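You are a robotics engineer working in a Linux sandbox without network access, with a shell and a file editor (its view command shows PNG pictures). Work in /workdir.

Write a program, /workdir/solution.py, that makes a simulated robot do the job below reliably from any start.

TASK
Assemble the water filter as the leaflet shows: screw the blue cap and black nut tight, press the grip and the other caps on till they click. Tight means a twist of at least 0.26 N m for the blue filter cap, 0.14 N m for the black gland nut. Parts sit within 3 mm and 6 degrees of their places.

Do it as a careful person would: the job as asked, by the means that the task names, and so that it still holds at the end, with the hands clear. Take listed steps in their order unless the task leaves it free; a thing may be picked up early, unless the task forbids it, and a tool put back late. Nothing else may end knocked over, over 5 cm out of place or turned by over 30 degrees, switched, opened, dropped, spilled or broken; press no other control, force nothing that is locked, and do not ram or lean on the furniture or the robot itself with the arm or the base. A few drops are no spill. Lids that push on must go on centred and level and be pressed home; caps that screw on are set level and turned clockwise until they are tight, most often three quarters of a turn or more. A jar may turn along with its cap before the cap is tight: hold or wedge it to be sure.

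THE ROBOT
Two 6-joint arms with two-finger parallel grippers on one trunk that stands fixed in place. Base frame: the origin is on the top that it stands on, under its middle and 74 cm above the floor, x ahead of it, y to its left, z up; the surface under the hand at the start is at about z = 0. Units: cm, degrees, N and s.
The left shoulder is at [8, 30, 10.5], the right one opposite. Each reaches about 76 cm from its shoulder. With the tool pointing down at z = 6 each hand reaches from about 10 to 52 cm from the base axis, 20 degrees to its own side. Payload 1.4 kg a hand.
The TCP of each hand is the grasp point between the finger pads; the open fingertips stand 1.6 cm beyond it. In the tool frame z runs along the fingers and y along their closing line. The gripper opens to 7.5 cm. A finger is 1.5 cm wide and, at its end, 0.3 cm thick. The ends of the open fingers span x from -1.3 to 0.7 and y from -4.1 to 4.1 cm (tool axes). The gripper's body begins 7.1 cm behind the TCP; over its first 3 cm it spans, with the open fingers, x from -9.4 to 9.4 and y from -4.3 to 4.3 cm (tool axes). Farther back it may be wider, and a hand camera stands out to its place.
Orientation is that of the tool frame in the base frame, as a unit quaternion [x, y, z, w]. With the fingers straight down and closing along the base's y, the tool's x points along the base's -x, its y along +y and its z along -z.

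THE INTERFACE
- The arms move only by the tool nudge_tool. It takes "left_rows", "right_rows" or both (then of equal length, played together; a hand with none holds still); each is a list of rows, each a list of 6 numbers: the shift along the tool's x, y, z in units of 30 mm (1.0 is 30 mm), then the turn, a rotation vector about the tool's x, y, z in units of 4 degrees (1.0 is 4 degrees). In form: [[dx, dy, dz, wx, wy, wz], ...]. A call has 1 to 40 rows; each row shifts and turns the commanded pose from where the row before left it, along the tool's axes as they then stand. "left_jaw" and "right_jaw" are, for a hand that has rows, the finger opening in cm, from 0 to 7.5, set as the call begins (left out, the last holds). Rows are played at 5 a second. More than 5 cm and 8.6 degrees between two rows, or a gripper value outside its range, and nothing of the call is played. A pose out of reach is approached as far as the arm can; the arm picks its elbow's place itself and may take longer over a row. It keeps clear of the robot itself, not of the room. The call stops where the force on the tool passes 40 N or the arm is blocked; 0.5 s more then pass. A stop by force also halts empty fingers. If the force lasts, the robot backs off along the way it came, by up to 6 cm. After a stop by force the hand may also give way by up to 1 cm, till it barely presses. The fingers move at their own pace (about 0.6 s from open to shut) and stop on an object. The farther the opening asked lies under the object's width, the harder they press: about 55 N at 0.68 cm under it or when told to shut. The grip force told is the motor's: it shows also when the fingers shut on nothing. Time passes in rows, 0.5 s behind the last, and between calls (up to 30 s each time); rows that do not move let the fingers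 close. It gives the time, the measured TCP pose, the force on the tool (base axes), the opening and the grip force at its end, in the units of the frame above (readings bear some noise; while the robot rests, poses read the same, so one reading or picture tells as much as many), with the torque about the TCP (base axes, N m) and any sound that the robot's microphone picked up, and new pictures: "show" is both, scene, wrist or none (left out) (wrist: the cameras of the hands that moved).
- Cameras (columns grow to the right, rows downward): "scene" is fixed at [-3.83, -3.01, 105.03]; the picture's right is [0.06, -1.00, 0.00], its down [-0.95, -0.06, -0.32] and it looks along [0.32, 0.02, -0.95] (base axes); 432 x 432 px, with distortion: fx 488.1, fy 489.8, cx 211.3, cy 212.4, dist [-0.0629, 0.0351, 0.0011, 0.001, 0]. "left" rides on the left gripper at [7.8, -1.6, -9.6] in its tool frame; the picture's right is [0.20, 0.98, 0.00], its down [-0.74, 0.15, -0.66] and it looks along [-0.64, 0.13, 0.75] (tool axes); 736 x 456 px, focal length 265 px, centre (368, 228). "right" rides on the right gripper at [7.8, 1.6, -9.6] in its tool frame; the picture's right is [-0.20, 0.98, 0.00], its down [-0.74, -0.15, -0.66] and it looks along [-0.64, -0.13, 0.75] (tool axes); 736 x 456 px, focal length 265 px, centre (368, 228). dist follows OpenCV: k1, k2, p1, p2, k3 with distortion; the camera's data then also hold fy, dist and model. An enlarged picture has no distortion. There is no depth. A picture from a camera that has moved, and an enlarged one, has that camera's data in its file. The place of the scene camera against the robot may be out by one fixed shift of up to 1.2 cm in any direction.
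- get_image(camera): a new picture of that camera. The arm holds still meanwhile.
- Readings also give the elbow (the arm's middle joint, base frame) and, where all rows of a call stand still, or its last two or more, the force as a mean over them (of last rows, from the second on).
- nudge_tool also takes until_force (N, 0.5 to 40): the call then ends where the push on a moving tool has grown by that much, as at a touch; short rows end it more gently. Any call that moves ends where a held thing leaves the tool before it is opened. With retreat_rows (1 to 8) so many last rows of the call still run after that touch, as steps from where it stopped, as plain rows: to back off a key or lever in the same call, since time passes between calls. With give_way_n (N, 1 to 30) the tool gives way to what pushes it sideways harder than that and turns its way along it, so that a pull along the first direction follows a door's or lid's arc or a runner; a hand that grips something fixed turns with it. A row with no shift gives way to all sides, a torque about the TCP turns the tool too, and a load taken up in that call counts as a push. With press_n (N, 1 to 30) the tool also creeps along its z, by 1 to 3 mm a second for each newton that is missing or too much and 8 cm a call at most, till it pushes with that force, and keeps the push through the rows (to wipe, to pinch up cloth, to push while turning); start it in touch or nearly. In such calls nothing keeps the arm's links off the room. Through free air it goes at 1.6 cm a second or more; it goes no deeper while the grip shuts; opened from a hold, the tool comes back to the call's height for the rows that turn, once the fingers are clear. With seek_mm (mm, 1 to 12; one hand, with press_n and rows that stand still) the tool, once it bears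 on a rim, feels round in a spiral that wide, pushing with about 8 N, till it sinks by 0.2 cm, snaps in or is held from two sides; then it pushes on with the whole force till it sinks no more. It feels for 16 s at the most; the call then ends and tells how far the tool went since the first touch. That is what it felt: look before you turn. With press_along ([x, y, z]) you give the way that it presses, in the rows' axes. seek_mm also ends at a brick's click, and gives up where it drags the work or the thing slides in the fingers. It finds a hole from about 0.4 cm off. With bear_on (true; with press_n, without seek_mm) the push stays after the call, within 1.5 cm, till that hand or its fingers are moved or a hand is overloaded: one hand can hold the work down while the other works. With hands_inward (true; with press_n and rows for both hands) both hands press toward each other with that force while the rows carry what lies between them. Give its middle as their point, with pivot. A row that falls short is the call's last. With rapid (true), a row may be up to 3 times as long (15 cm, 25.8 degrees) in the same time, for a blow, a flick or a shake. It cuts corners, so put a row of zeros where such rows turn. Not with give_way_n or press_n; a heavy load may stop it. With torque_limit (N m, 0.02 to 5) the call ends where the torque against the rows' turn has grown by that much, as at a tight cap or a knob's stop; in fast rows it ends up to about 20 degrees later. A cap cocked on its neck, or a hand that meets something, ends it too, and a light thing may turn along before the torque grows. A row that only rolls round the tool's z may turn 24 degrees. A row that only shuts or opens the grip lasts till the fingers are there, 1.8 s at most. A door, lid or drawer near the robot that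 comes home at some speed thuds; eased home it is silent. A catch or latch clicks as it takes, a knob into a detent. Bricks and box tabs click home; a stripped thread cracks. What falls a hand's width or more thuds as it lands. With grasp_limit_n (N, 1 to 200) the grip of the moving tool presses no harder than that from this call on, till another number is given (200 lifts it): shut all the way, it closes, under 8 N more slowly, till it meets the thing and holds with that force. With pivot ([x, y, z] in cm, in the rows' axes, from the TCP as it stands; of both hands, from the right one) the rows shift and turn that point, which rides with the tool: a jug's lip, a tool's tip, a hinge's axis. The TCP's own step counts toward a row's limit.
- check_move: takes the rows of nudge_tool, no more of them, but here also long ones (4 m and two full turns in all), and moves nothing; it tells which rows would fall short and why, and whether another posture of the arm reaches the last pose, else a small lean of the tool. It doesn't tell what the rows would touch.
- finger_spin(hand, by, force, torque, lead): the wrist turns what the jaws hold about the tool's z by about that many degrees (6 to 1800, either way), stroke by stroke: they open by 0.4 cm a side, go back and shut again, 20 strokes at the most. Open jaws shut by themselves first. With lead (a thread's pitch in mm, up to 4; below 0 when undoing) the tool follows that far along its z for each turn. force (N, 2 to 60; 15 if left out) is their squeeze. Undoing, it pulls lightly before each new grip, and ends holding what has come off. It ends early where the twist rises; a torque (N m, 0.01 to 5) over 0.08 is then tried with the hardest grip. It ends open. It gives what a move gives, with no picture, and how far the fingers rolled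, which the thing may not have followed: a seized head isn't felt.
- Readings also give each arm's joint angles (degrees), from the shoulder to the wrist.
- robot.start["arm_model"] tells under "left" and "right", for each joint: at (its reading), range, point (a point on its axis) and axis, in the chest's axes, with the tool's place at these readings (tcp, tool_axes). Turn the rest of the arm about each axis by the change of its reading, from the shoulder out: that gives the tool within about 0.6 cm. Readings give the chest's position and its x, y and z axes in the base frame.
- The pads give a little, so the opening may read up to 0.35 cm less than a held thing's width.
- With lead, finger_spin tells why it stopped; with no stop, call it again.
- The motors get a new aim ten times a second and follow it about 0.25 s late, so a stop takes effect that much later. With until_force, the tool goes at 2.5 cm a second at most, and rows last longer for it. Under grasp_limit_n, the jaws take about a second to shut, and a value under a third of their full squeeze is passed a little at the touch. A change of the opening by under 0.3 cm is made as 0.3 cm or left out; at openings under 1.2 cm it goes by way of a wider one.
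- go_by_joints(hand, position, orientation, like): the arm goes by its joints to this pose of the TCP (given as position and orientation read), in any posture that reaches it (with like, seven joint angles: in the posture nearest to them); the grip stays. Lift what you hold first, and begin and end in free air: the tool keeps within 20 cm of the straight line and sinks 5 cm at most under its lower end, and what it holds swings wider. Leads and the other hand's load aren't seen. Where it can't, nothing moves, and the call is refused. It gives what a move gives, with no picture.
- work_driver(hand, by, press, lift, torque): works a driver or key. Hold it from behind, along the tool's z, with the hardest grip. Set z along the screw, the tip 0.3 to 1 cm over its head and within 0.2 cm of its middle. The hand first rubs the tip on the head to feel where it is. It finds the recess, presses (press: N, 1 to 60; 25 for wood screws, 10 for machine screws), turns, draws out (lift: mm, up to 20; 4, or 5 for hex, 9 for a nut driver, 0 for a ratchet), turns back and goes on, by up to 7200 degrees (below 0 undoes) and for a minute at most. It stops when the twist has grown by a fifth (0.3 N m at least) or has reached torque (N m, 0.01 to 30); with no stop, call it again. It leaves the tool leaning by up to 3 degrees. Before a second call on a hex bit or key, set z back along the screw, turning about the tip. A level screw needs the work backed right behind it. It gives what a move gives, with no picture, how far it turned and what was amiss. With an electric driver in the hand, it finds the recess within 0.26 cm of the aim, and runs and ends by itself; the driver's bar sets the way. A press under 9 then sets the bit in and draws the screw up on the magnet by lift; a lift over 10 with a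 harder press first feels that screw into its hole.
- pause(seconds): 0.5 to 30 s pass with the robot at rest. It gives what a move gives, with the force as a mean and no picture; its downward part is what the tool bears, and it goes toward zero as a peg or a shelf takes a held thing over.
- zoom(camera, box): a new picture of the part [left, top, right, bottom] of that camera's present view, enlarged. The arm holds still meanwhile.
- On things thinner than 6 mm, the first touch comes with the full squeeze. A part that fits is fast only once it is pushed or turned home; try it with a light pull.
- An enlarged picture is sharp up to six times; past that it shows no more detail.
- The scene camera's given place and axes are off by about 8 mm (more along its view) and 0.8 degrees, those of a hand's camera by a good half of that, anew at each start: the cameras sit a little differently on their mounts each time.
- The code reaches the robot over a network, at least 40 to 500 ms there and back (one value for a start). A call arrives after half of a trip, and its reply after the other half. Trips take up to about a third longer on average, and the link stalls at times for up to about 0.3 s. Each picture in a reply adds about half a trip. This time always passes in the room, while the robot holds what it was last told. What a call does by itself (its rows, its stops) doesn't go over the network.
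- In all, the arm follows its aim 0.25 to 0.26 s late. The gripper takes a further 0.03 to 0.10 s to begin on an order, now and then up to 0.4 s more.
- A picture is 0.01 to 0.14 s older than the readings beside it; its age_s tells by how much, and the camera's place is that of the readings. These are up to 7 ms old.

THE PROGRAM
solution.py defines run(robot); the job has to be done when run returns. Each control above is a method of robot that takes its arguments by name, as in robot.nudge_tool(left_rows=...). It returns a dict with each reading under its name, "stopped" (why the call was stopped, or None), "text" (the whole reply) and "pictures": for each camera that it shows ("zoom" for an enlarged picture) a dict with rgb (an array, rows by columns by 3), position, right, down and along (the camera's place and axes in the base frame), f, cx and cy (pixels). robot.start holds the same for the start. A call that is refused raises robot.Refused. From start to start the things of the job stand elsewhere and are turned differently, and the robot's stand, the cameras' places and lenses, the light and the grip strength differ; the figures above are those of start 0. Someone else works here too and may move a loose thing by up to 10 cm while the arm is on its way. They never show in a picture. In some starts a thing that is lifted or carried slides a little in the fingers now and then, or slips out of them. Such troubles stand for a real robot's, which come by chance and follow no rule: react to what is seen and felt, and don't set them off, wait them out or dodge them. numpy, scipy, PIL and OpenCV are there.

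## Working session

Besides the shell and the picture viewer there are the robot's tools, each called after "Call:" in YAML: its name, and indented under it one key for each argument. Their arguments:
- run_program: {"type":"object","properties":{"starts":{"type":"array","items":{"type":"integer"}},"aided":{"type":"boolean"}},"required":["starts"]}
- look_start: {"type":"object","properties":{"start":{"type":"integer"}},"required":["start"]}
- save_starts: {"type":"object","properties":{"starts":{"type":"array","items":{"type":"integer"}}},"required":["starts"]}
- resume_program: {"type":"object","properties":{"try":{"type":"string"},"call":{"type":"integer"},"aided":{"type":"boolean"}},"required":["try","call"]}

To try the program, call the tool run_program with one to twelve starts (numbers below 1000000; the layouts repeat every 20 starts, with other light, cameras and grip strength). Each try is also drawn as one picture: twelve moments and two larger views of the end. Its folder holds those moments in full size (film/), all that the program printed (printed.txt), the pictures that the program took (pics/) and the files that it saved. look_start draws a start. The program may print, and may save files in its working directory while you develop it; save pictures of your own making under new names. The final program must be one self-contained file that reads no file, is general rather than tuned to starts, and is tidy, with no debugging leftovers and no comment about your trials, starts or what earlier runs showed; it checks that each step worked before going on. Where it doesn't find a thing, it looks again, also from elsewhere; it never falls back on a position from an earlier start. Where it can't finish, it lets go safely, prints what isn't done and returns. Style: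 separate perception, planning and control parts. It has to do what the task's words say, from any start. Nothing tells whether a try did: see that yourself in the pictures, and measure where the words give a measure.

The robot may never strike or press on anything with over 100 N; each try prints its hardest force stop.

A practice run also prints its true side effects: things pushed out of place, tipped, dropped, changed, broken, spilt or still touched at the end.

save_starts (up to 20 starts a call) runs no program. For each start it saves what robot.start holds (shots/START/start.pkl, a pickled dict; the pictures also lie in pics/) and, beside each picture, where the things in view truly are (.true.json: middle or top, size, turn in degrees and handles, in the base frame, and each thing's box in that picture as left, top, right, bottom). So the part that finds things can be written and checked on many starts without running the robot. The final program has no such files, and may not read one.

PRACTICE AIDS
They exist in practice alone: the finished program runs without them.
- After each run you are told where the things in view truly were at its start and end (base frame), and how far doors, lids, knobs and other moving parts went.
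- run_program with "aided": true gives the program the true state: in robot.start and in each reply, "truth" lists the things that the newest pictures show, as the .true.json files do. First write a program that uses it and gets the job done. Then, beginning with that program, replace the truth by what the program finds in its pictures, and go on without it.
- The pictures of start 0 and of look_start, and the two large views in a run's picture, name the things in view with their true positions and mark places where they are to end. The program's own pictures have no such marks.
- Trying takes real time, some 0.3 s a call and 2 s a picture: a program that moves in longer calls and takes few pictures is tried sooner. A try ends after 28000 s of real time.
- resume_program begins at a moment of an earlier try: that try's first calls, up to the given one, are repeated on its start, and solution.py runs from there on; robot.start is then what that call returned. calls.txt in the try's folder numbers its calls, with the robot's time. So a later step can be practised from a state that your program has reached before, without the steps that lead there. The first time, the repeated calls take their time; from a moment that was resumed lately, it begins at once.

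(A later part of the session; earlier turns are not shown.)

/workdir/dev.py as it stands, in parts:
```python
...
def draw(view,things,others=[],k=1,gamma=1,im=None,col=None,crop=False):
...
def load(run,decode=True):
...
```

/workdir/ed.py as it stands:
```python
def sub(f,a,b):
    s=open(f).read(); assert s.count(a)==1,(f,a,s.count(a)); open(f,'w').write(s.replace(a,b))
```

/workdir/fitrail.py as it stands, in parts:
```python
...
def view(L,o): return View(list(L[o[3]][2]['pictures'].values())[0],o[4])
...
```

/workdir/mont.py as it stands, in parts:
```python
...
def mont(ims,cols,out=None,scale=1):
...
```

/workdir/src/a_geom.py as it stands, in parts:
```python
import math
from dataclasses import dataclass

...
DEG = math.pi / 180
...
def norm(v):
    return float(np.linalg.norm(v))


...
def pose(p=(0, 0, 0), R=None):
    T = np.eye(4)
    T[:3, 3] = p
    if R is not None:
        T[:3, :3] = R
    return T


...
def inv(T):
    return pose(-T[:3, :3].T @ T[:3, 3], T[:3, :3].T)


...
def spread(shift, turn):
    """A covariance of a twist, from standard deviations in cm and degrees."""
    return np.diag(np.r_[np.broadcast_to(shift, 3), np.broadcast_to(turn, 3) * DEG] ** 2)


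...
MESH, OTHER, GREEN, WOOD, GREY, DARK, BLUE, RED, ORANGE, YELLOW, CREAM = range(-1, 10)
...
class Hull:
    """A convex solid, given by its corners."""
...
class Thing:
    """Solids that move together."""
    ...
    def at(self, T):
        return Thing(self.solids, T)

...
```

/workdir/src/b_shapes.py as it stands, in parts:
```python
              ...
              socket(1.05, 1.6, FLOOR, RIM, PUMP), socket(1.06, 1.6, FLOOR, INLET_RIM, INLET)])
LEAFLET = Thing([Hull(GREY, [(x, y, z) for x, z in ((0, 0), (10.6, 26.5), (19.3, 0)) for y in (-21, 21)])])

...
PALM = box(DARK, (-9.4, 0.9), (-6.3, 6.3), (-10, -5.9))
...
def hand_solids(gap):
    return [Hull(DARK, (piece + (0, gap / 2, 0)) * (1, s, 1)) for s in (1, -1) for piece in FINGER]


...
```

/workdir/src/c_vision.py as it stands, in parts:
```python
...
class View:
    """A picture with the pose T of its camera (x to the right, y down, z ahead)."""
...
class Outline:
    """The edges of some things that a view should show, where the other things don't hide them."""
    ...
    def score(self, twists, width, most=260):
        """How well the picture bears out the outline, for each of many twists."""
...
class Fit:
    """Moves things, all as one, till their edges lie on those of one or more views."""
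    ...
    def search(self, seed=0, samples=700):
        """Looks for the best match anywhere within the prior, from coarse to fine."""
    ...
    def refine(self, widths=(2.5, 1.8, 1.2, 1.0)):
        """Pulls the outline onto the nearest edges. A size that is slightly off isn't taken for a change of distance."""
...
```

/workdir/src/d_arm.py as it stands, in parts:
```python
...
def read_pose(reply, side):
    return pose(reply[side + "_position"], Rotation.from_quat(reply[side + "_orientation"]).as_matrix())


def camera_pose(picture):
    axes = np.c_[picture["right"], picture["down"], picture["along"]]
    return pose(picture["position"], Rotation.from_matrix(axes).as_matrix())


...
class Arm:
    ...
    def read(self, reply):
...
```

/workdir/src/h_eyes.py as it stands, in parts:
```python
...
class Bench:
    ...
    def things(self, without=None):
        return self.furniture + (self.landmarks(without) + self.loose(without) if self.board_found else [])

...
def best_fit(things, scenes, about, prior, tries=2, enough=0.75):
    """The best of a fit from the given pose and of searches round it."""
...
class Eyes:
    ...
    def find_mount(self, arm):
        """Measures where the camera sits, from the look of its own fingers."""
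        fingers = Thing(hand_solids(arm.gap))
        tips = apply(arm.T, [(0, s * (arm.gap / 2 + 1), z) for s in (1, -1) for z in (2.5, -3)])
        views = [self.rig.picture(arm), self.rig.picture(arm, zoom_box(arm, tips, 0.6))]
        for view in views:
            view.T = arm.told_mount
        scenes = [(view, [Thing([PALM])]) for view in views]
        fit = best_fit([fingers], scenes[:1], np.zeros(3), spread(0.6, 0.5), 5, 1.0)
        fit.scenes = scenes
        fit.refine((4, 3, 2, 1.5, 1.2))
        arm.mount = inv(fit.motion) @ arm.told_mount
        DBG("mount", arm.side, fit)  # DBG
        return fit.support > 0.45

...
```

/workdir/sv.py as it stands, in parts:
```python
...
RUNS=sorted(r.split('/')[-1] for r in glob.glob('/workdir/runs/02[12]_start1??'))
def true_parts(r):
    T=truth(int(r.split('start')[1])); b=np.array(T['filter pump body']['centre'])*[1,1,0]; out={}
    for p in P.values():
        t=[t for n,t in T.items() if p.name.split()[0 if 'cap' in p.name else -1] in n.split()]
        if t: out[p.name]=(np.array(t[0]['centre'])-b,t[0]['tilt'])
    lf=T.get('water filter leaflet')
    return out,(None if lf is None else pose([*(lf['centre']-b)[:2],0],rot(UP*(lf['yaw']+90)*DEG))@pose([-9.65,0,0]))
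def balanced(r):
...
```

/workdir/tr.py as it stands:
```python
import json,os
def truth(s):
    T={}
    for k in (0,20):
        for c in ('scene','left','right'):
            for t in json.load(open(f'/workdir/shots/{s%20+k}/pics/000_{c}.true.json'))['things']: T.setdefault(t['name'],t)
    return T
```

View /workdir/v/a.png

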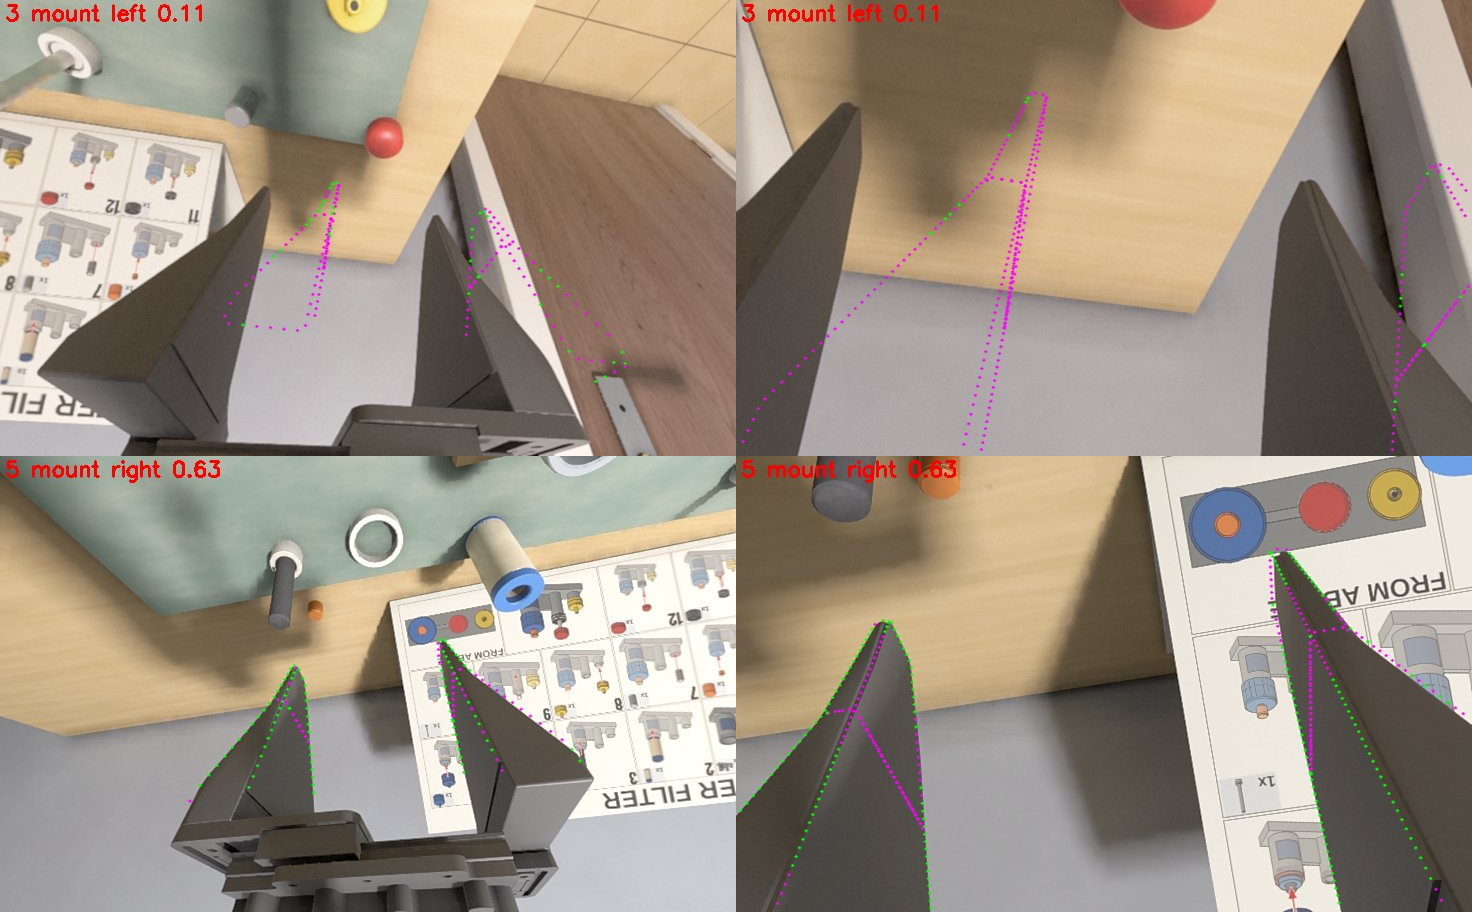

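```bash
cd /workdir && cat > t15.py <<'E'
from sv import *
import itertools
def mount_fit(view,gap):
    scenes=[(view,[Thing([PALM])])]; best=None
    shifts=sorted(itertools.product((0,1.3,-1.3),repeat=3),key=norm)
    for k,shift in enumerate(shifts):
        fit=Fit([Thing(hand_solids(gap),pose(shift))],scenes,np.zeros(3),spread(.6,.5)).search(k).refine()
        if best is None or fit.score>best.score: best=fit
        if best.support>.62 and k>=2: break
    return best,k
items=[]
for s in range(40):
    st=pickle.load(open(f'shots/{s}/start.pkl','rb'))
    for side in('left','right'): items.append((s,side,st['pictures'][side],inv(read_pose(st,side))@camera_pose(st['pictures'][side]),st[side+'_finger_gap']))
for r in RUNS:
    f=open(f'runs/{r}/log.stream','rb'); L=[pickle.load(f) for _ in range(6)]
    for side,k in(('left',2),('right',4)):
        p=L[k][2]['pictures'][side]; p['rgb']=cv2.imdecode(p['rgb'],1)
        items.append((r,side,p,inv(read_pose(L[1][2],side))@camera_pose(p),L[1][2][side+'_finger_gap']))
out=[]
for s,side,p,T,gap in items:
    t=time.time(); fit,k=mount_fit(View(p,T),gap); out.append(fit.T[:3,3])
    if k>2 or norm(fit.T[:3,3])>1.2: print(s,side,k,fit.T[:3,3],fit.twist[3:]/DEG,round(fit.support,2),round(fit.score,2),round(time.time()-t,1))
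print(np.std(out,0),np.abs(out).max(0))
E
time python t15.py
```

```text
1 left 2 [ 0.85 -0.03 -1.03] [-0.14 -0.57 -0.15] 0.73 0.61 0.3
25 left 6 [-0.14  0.31  0.62] [ 0.25 -0.46 -0.44] 0.62 0.46 0.9
37 left 2 [ 0.34 -0.79 -0.94] [-0.28 -0.53  0.37] 0.77 0.75 0.3
39 left 2 [ 0.89 -0.56 -0.65] [-0.38 -0.6   0.27] 0.74 0.7 0.4
022_start104 left 26 [-0.36 -1.05 -0.56] [-0.03 -0.02 -0.16] 0.48 0.27 2.9
022_start104 right 26 [ 0.71 -2.25  2.1 ] [-1.52  0.12 -0.44] 0.54 0.73 2.6
[0.38 0.39 0.47] [0.89 2.25 2.1 ]
real	0m38.916s
user	1m14.616s
sys	0m0.855s
```

```bash
cd /workdir && cat > t16.py <<'E'
exec(open('t15.py').read().split('items=[]')[0])
r='022_start104'
f=open(f'runs/{r}/log.stream','rb'); L=[pickle.load(f) for _ in range(6)]
ims=[]
for side,k in(('left',2),('right',4)):
    p=L[k][2]['pictures'][side]; p['rgb']=cv2.imdecode(p['rgb'],1); T=inv(read_pose(L[1][2],side))@camera_pose(p); print(T[:3,3],p['f'],p['cx'],p['cy'],L[1][2][side+'_finger_gap'])
    v=View(p,T); fit,k=mount_fit(v,7.5); ims.append(draw(v,[fit.things[0].at(fit.T)],[Thing([PALM])],k=1.3))
    res=[]
    for sh in itertools.product((-2,-1,0,1,2),repeat=3):
        g=Fit([Thing(hand_solids(7.5),pose(sh))],[(v,[Thing([PALM])])],np.zeros(3),spread(.6,.5)).search(0).refine(); res.append((round(g.support,2),round(g.score,2),g.count,tuple(g.T[:3,3].round(2)),g))
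    res.sort(key=lambda r:-r[2])
    for x in res[:5]: print(x[:4])
    g=res[0][-1]; ims.append(draw(v,[g.things[0].at(g.T)],[Thing([PALM])],k=1.3))
mont(ims,2,'v/a.png')
E
OMP_NUM_THREADS=1 python t16.py
```

```text
[ 7.76 -1.64 -9.63] 265.0 368.0 228.0 7.49
(0.29, np.float64(0.15), 72, (np.float64(1.47), np.float64(-1.0), np.float64(1.97)))
(0.28, np.float64(0.12), 72, (np.float64(1.99), np.float64(-0.96), np.float64(1.98)))
(0.26, np.float64(0.11), 69, (np.float64(3.46), np.float64(-0.14), np.float64(-0.92)))
(0.28, np.float64(0.14), 69, (np.float64(3.41), np.float64(-0.41), np.float64(0.12)))
(0.26, np.float64(0.15), 68, (np.float64(1.46), np.float64(-1.01), np.float64(2.06)))
[ 7.83  1.63 -9.59] 265.0 368.0 228.0 7.49
(0.57, np.float64(0.65), 108, (np.float64(1.68), np.float64(-2.24), np.float64(0.13)))
(0.57, np.float64(0.75), 108, (np.float64(1.81), np.float64(-2.24), np.float64(0.13)))
(0.57, np.float64(0.7), 106, (np.float64(1.45), np.float64(-2.24), np.float64(-0.59)))
(0.54, np.float64(0.7), 105, (np.float64(0.28), np.float64(-2.26), np.float64(2.61)))
(0.54, np.float64(0.7), 102, (np.float64(0.1), np.float64(-2.26), np.float64(3.33)))
```

View /workdir/v/a.png

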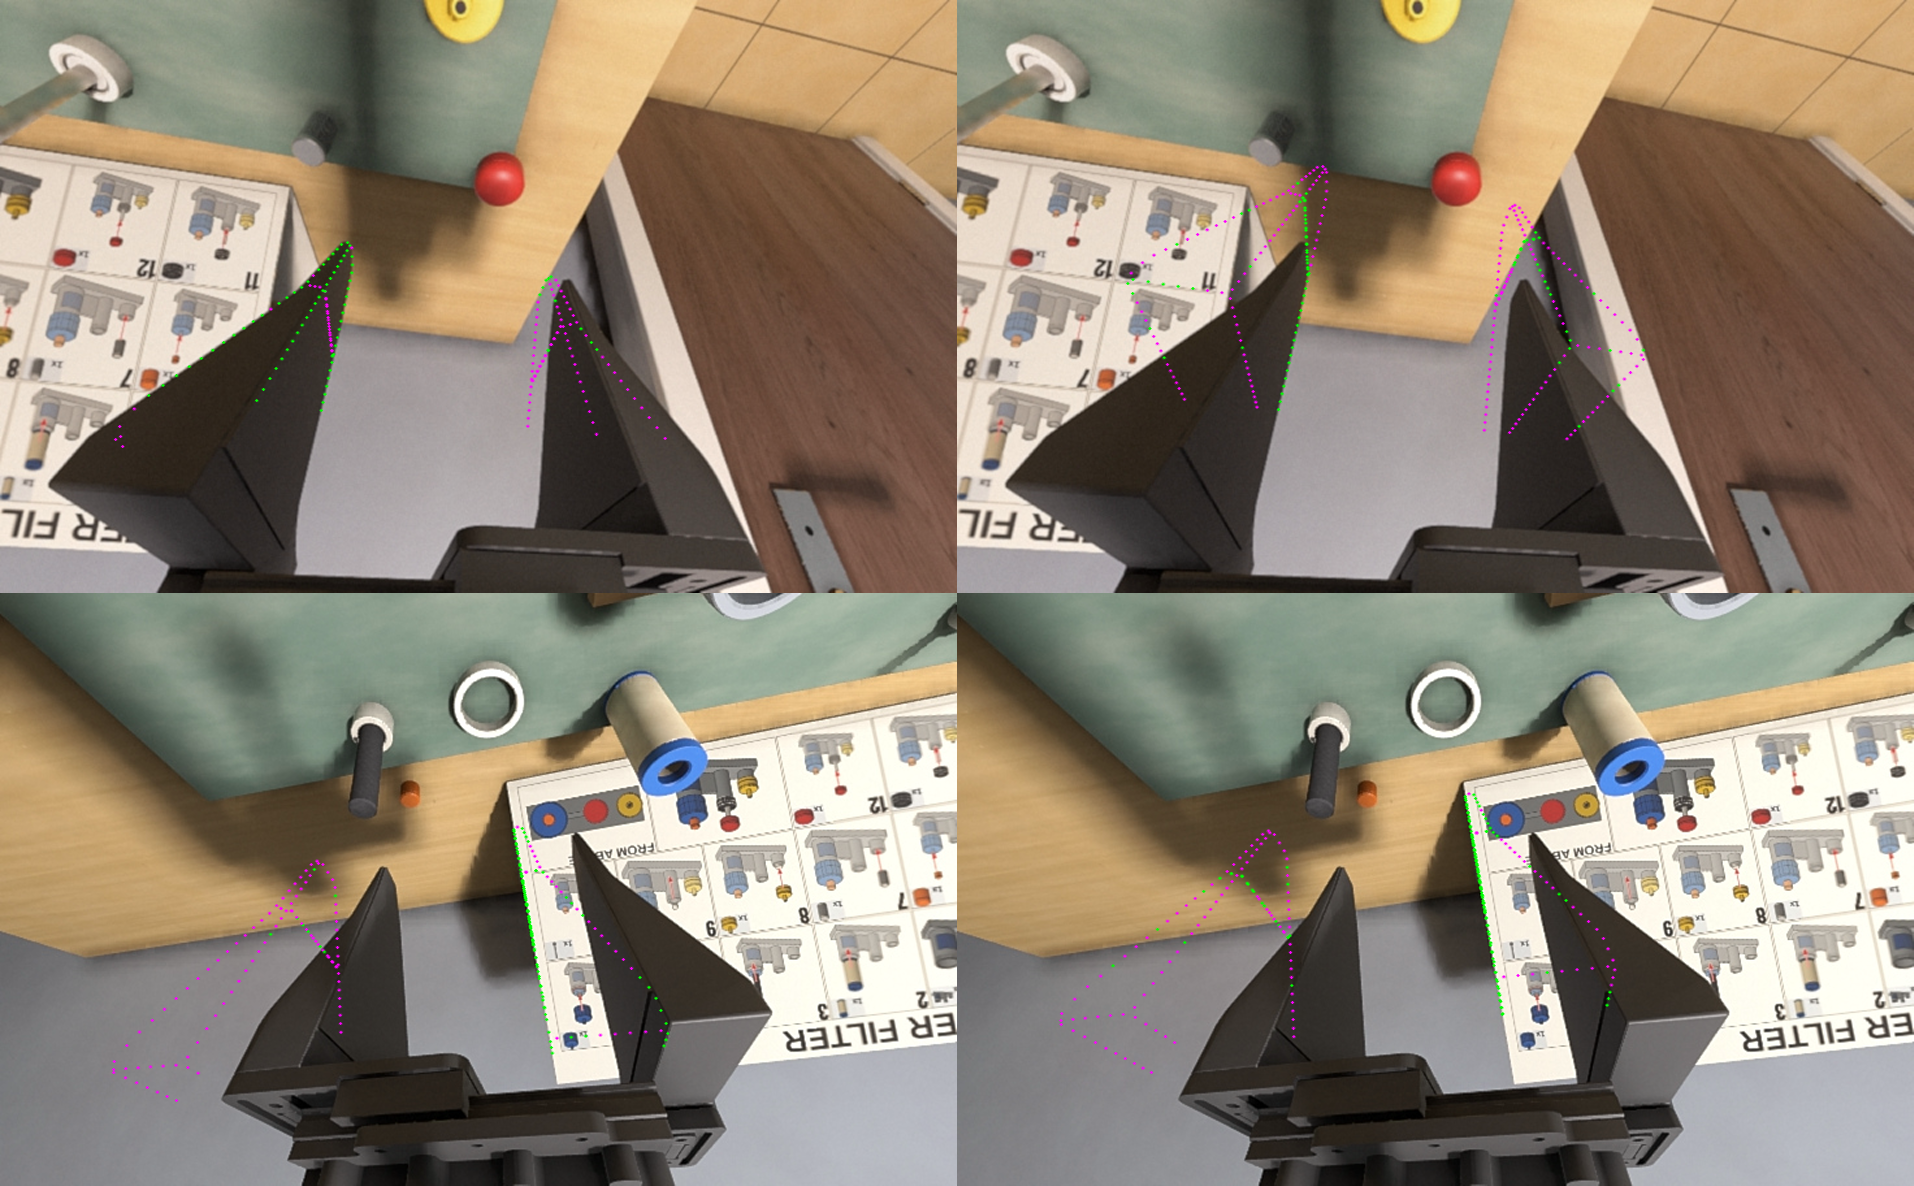

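```bash
cd /workdir && python - <<'E'
from ed import sub
sub('t15.py',"    scenes=[(view,[Thing([PALM])])]; best=None","    view.labels=np.where(cv2.blur(view.rgb,(3,3)).max(2)<TH,DARK,OTHER).astype(np.uint8)\n    scenes=[(view,[Thing([PALM])])]; best=None")
sub('t15.py',"import itertools","import itertools,sys\nTH=int(sys.argv[1])")
E
export OMP_NUM_THREADS=1 OPENBLAS_NUM_THREADS=1; (python t15.py 90 > /tmp/a.txt &  python t15.py 120 > /tmp/b.txt; wait); cat /tmp/a.txt; echo; cat /tmp/b.txt
```

```text
1 left 2 [ 0.85 -0.03 -1.02] [-0.15 -0.61 -0.14] 0.74 1.23 0.4
37 left 2 [ 0.38 -0.79 -1.  ] [-0.33 -0.55  0.5 ] 0.75 1.24 0.3
39 left 2 [ 0.89 -0.56 -0.65] [-0.39 -0.56  0.32] 0.74 1.22 0.3
022_start104 left 2 [ 0.27 -0.79 -1.43] [ 0.24 -0.59 -0.01] 0.74 1.28 0.3
[0.37 0.32 0.44] [0.89 0.79 1.43]

1 left 2 [ 0.85 -0.03 -1.03] [-0.13 -0.57 -0.1 ] 0.73 1.05 0.4
24 right 26 [-0.05 -0.31  0.85] [1.22 0.04 0.94] 0.59 1.04 1.6
37 left 2 [ 0.38 -0.79 -1.02] [-0.33 -0.49  0.52] 0.76 1.06 0.3
39 left 2 [ 0.89 -0.56 -0.66] [-0.35 -0.58  0.33] 0.73 1.11 0.3
022_start104 left 2 [ 0.27 -0.79 -1.43] [ 0.24 -0.58 -0.01] 0.76 1.17 0.3
[0.37 0.32 0.43] [0.89 0.79 1.43]
```

```bash
cd /workdir && python - <<'E'
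from ed import sub
sub('src/h_eyes.py','''        fingers = Thing(hand_solids(arm.gap))
        tips =''','''        tips =''')
sub('src/h_eyes.py','''            view.T = arm.told_mount
        scenes = [(view, [Thing([PALM])]) for view in views]
        fit = best_fit([fingers], scenes[:1], np.zeros(3), spread(0.6, 0.5), 5, 1.0)
        fit.scenes = scenes
        fit.refine((4, 3, 2, 1.5, 1.2))
        arm.mount = inv(fit.motion) @ arm.told_mount
''','''            view.T, view.labels = arm.told_mount, np.uint8(np.where(cv2.blur(view.rgb, (3, 3)).max(2) < 90, DARK, OTHER))
        scenes, fits = [(view, [Thing([PALM])]) for view in views], []
        for seed, shift in enumerate(sorted(itertools.product((0, 1.3, -1.3), repeat=3), key=norm)):
            fingers = Thing(hand_solids(arm.gap), pose(shift))
            fits.append(Fit([fingers], scenes[:1], shift, spread(0.6, 0.5)).search(seed).refine())
            fit = max(fits, key=lambda each: each.score)
            if seed > 2 and fit.support > 0.62:
                break
        fit.scenes = scenes
        fit.refine((4, 3, 2, 1.5, 1.2))
        arm.mount = inv(fit.T) @ arm.told_mount
''')
sub('src/a_geom.py','import math\n','import itertools\nimport math\n')
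sub('src/b_shapes.py','((0, 0), (10.6, 26.5), (19.3, 0))','((0, 0), (18.6, 26.5), (19.3, 0))')
E
cat > t13.py <<'E'
from sv import *
sc=[]
for r in RUNS:
    TP,lf=true_parts(r)
    if lf is None or r.endswith('104'): continue
    sc+=[(s[2],s[3],lf) for s in balanced(r) if s[0]=='survey']
for x in (14,15,16,17,18,19,20):
  row=[]
  for z in (26,26.5,27):
    L=Thing([Hull(GREY,[(a,y,b) for a,b in((0,0),(x,z),(x+.5,0)) for y in(-21,21)])]); tot=0
    for v,o,lf in sc:
        O=Outline(v,[L.at(lf)],o,np.zeros(3),8.)
        if len(O):
            O.colours[:]=OTHER; tot+=O.score(np.zeros((1,6)),2.)[0]
    row.append(round(tot))
  print(x,row)
ims=[draw(v,[LEAFLET.at(lf)],o) for v,o,lf in sc[8::8]]
mont(ims[:9],3,'v/a.png',.7)
E
python t13.py
```

```text
14 [987, 1001, 990]
15 [983, 1054, 1006]
16 [952, 1005, 931]
17 [938, 973, 906]
18 [928, 916, 875]
19 [904, 871, 842]
20 [893, 838, 821]
```

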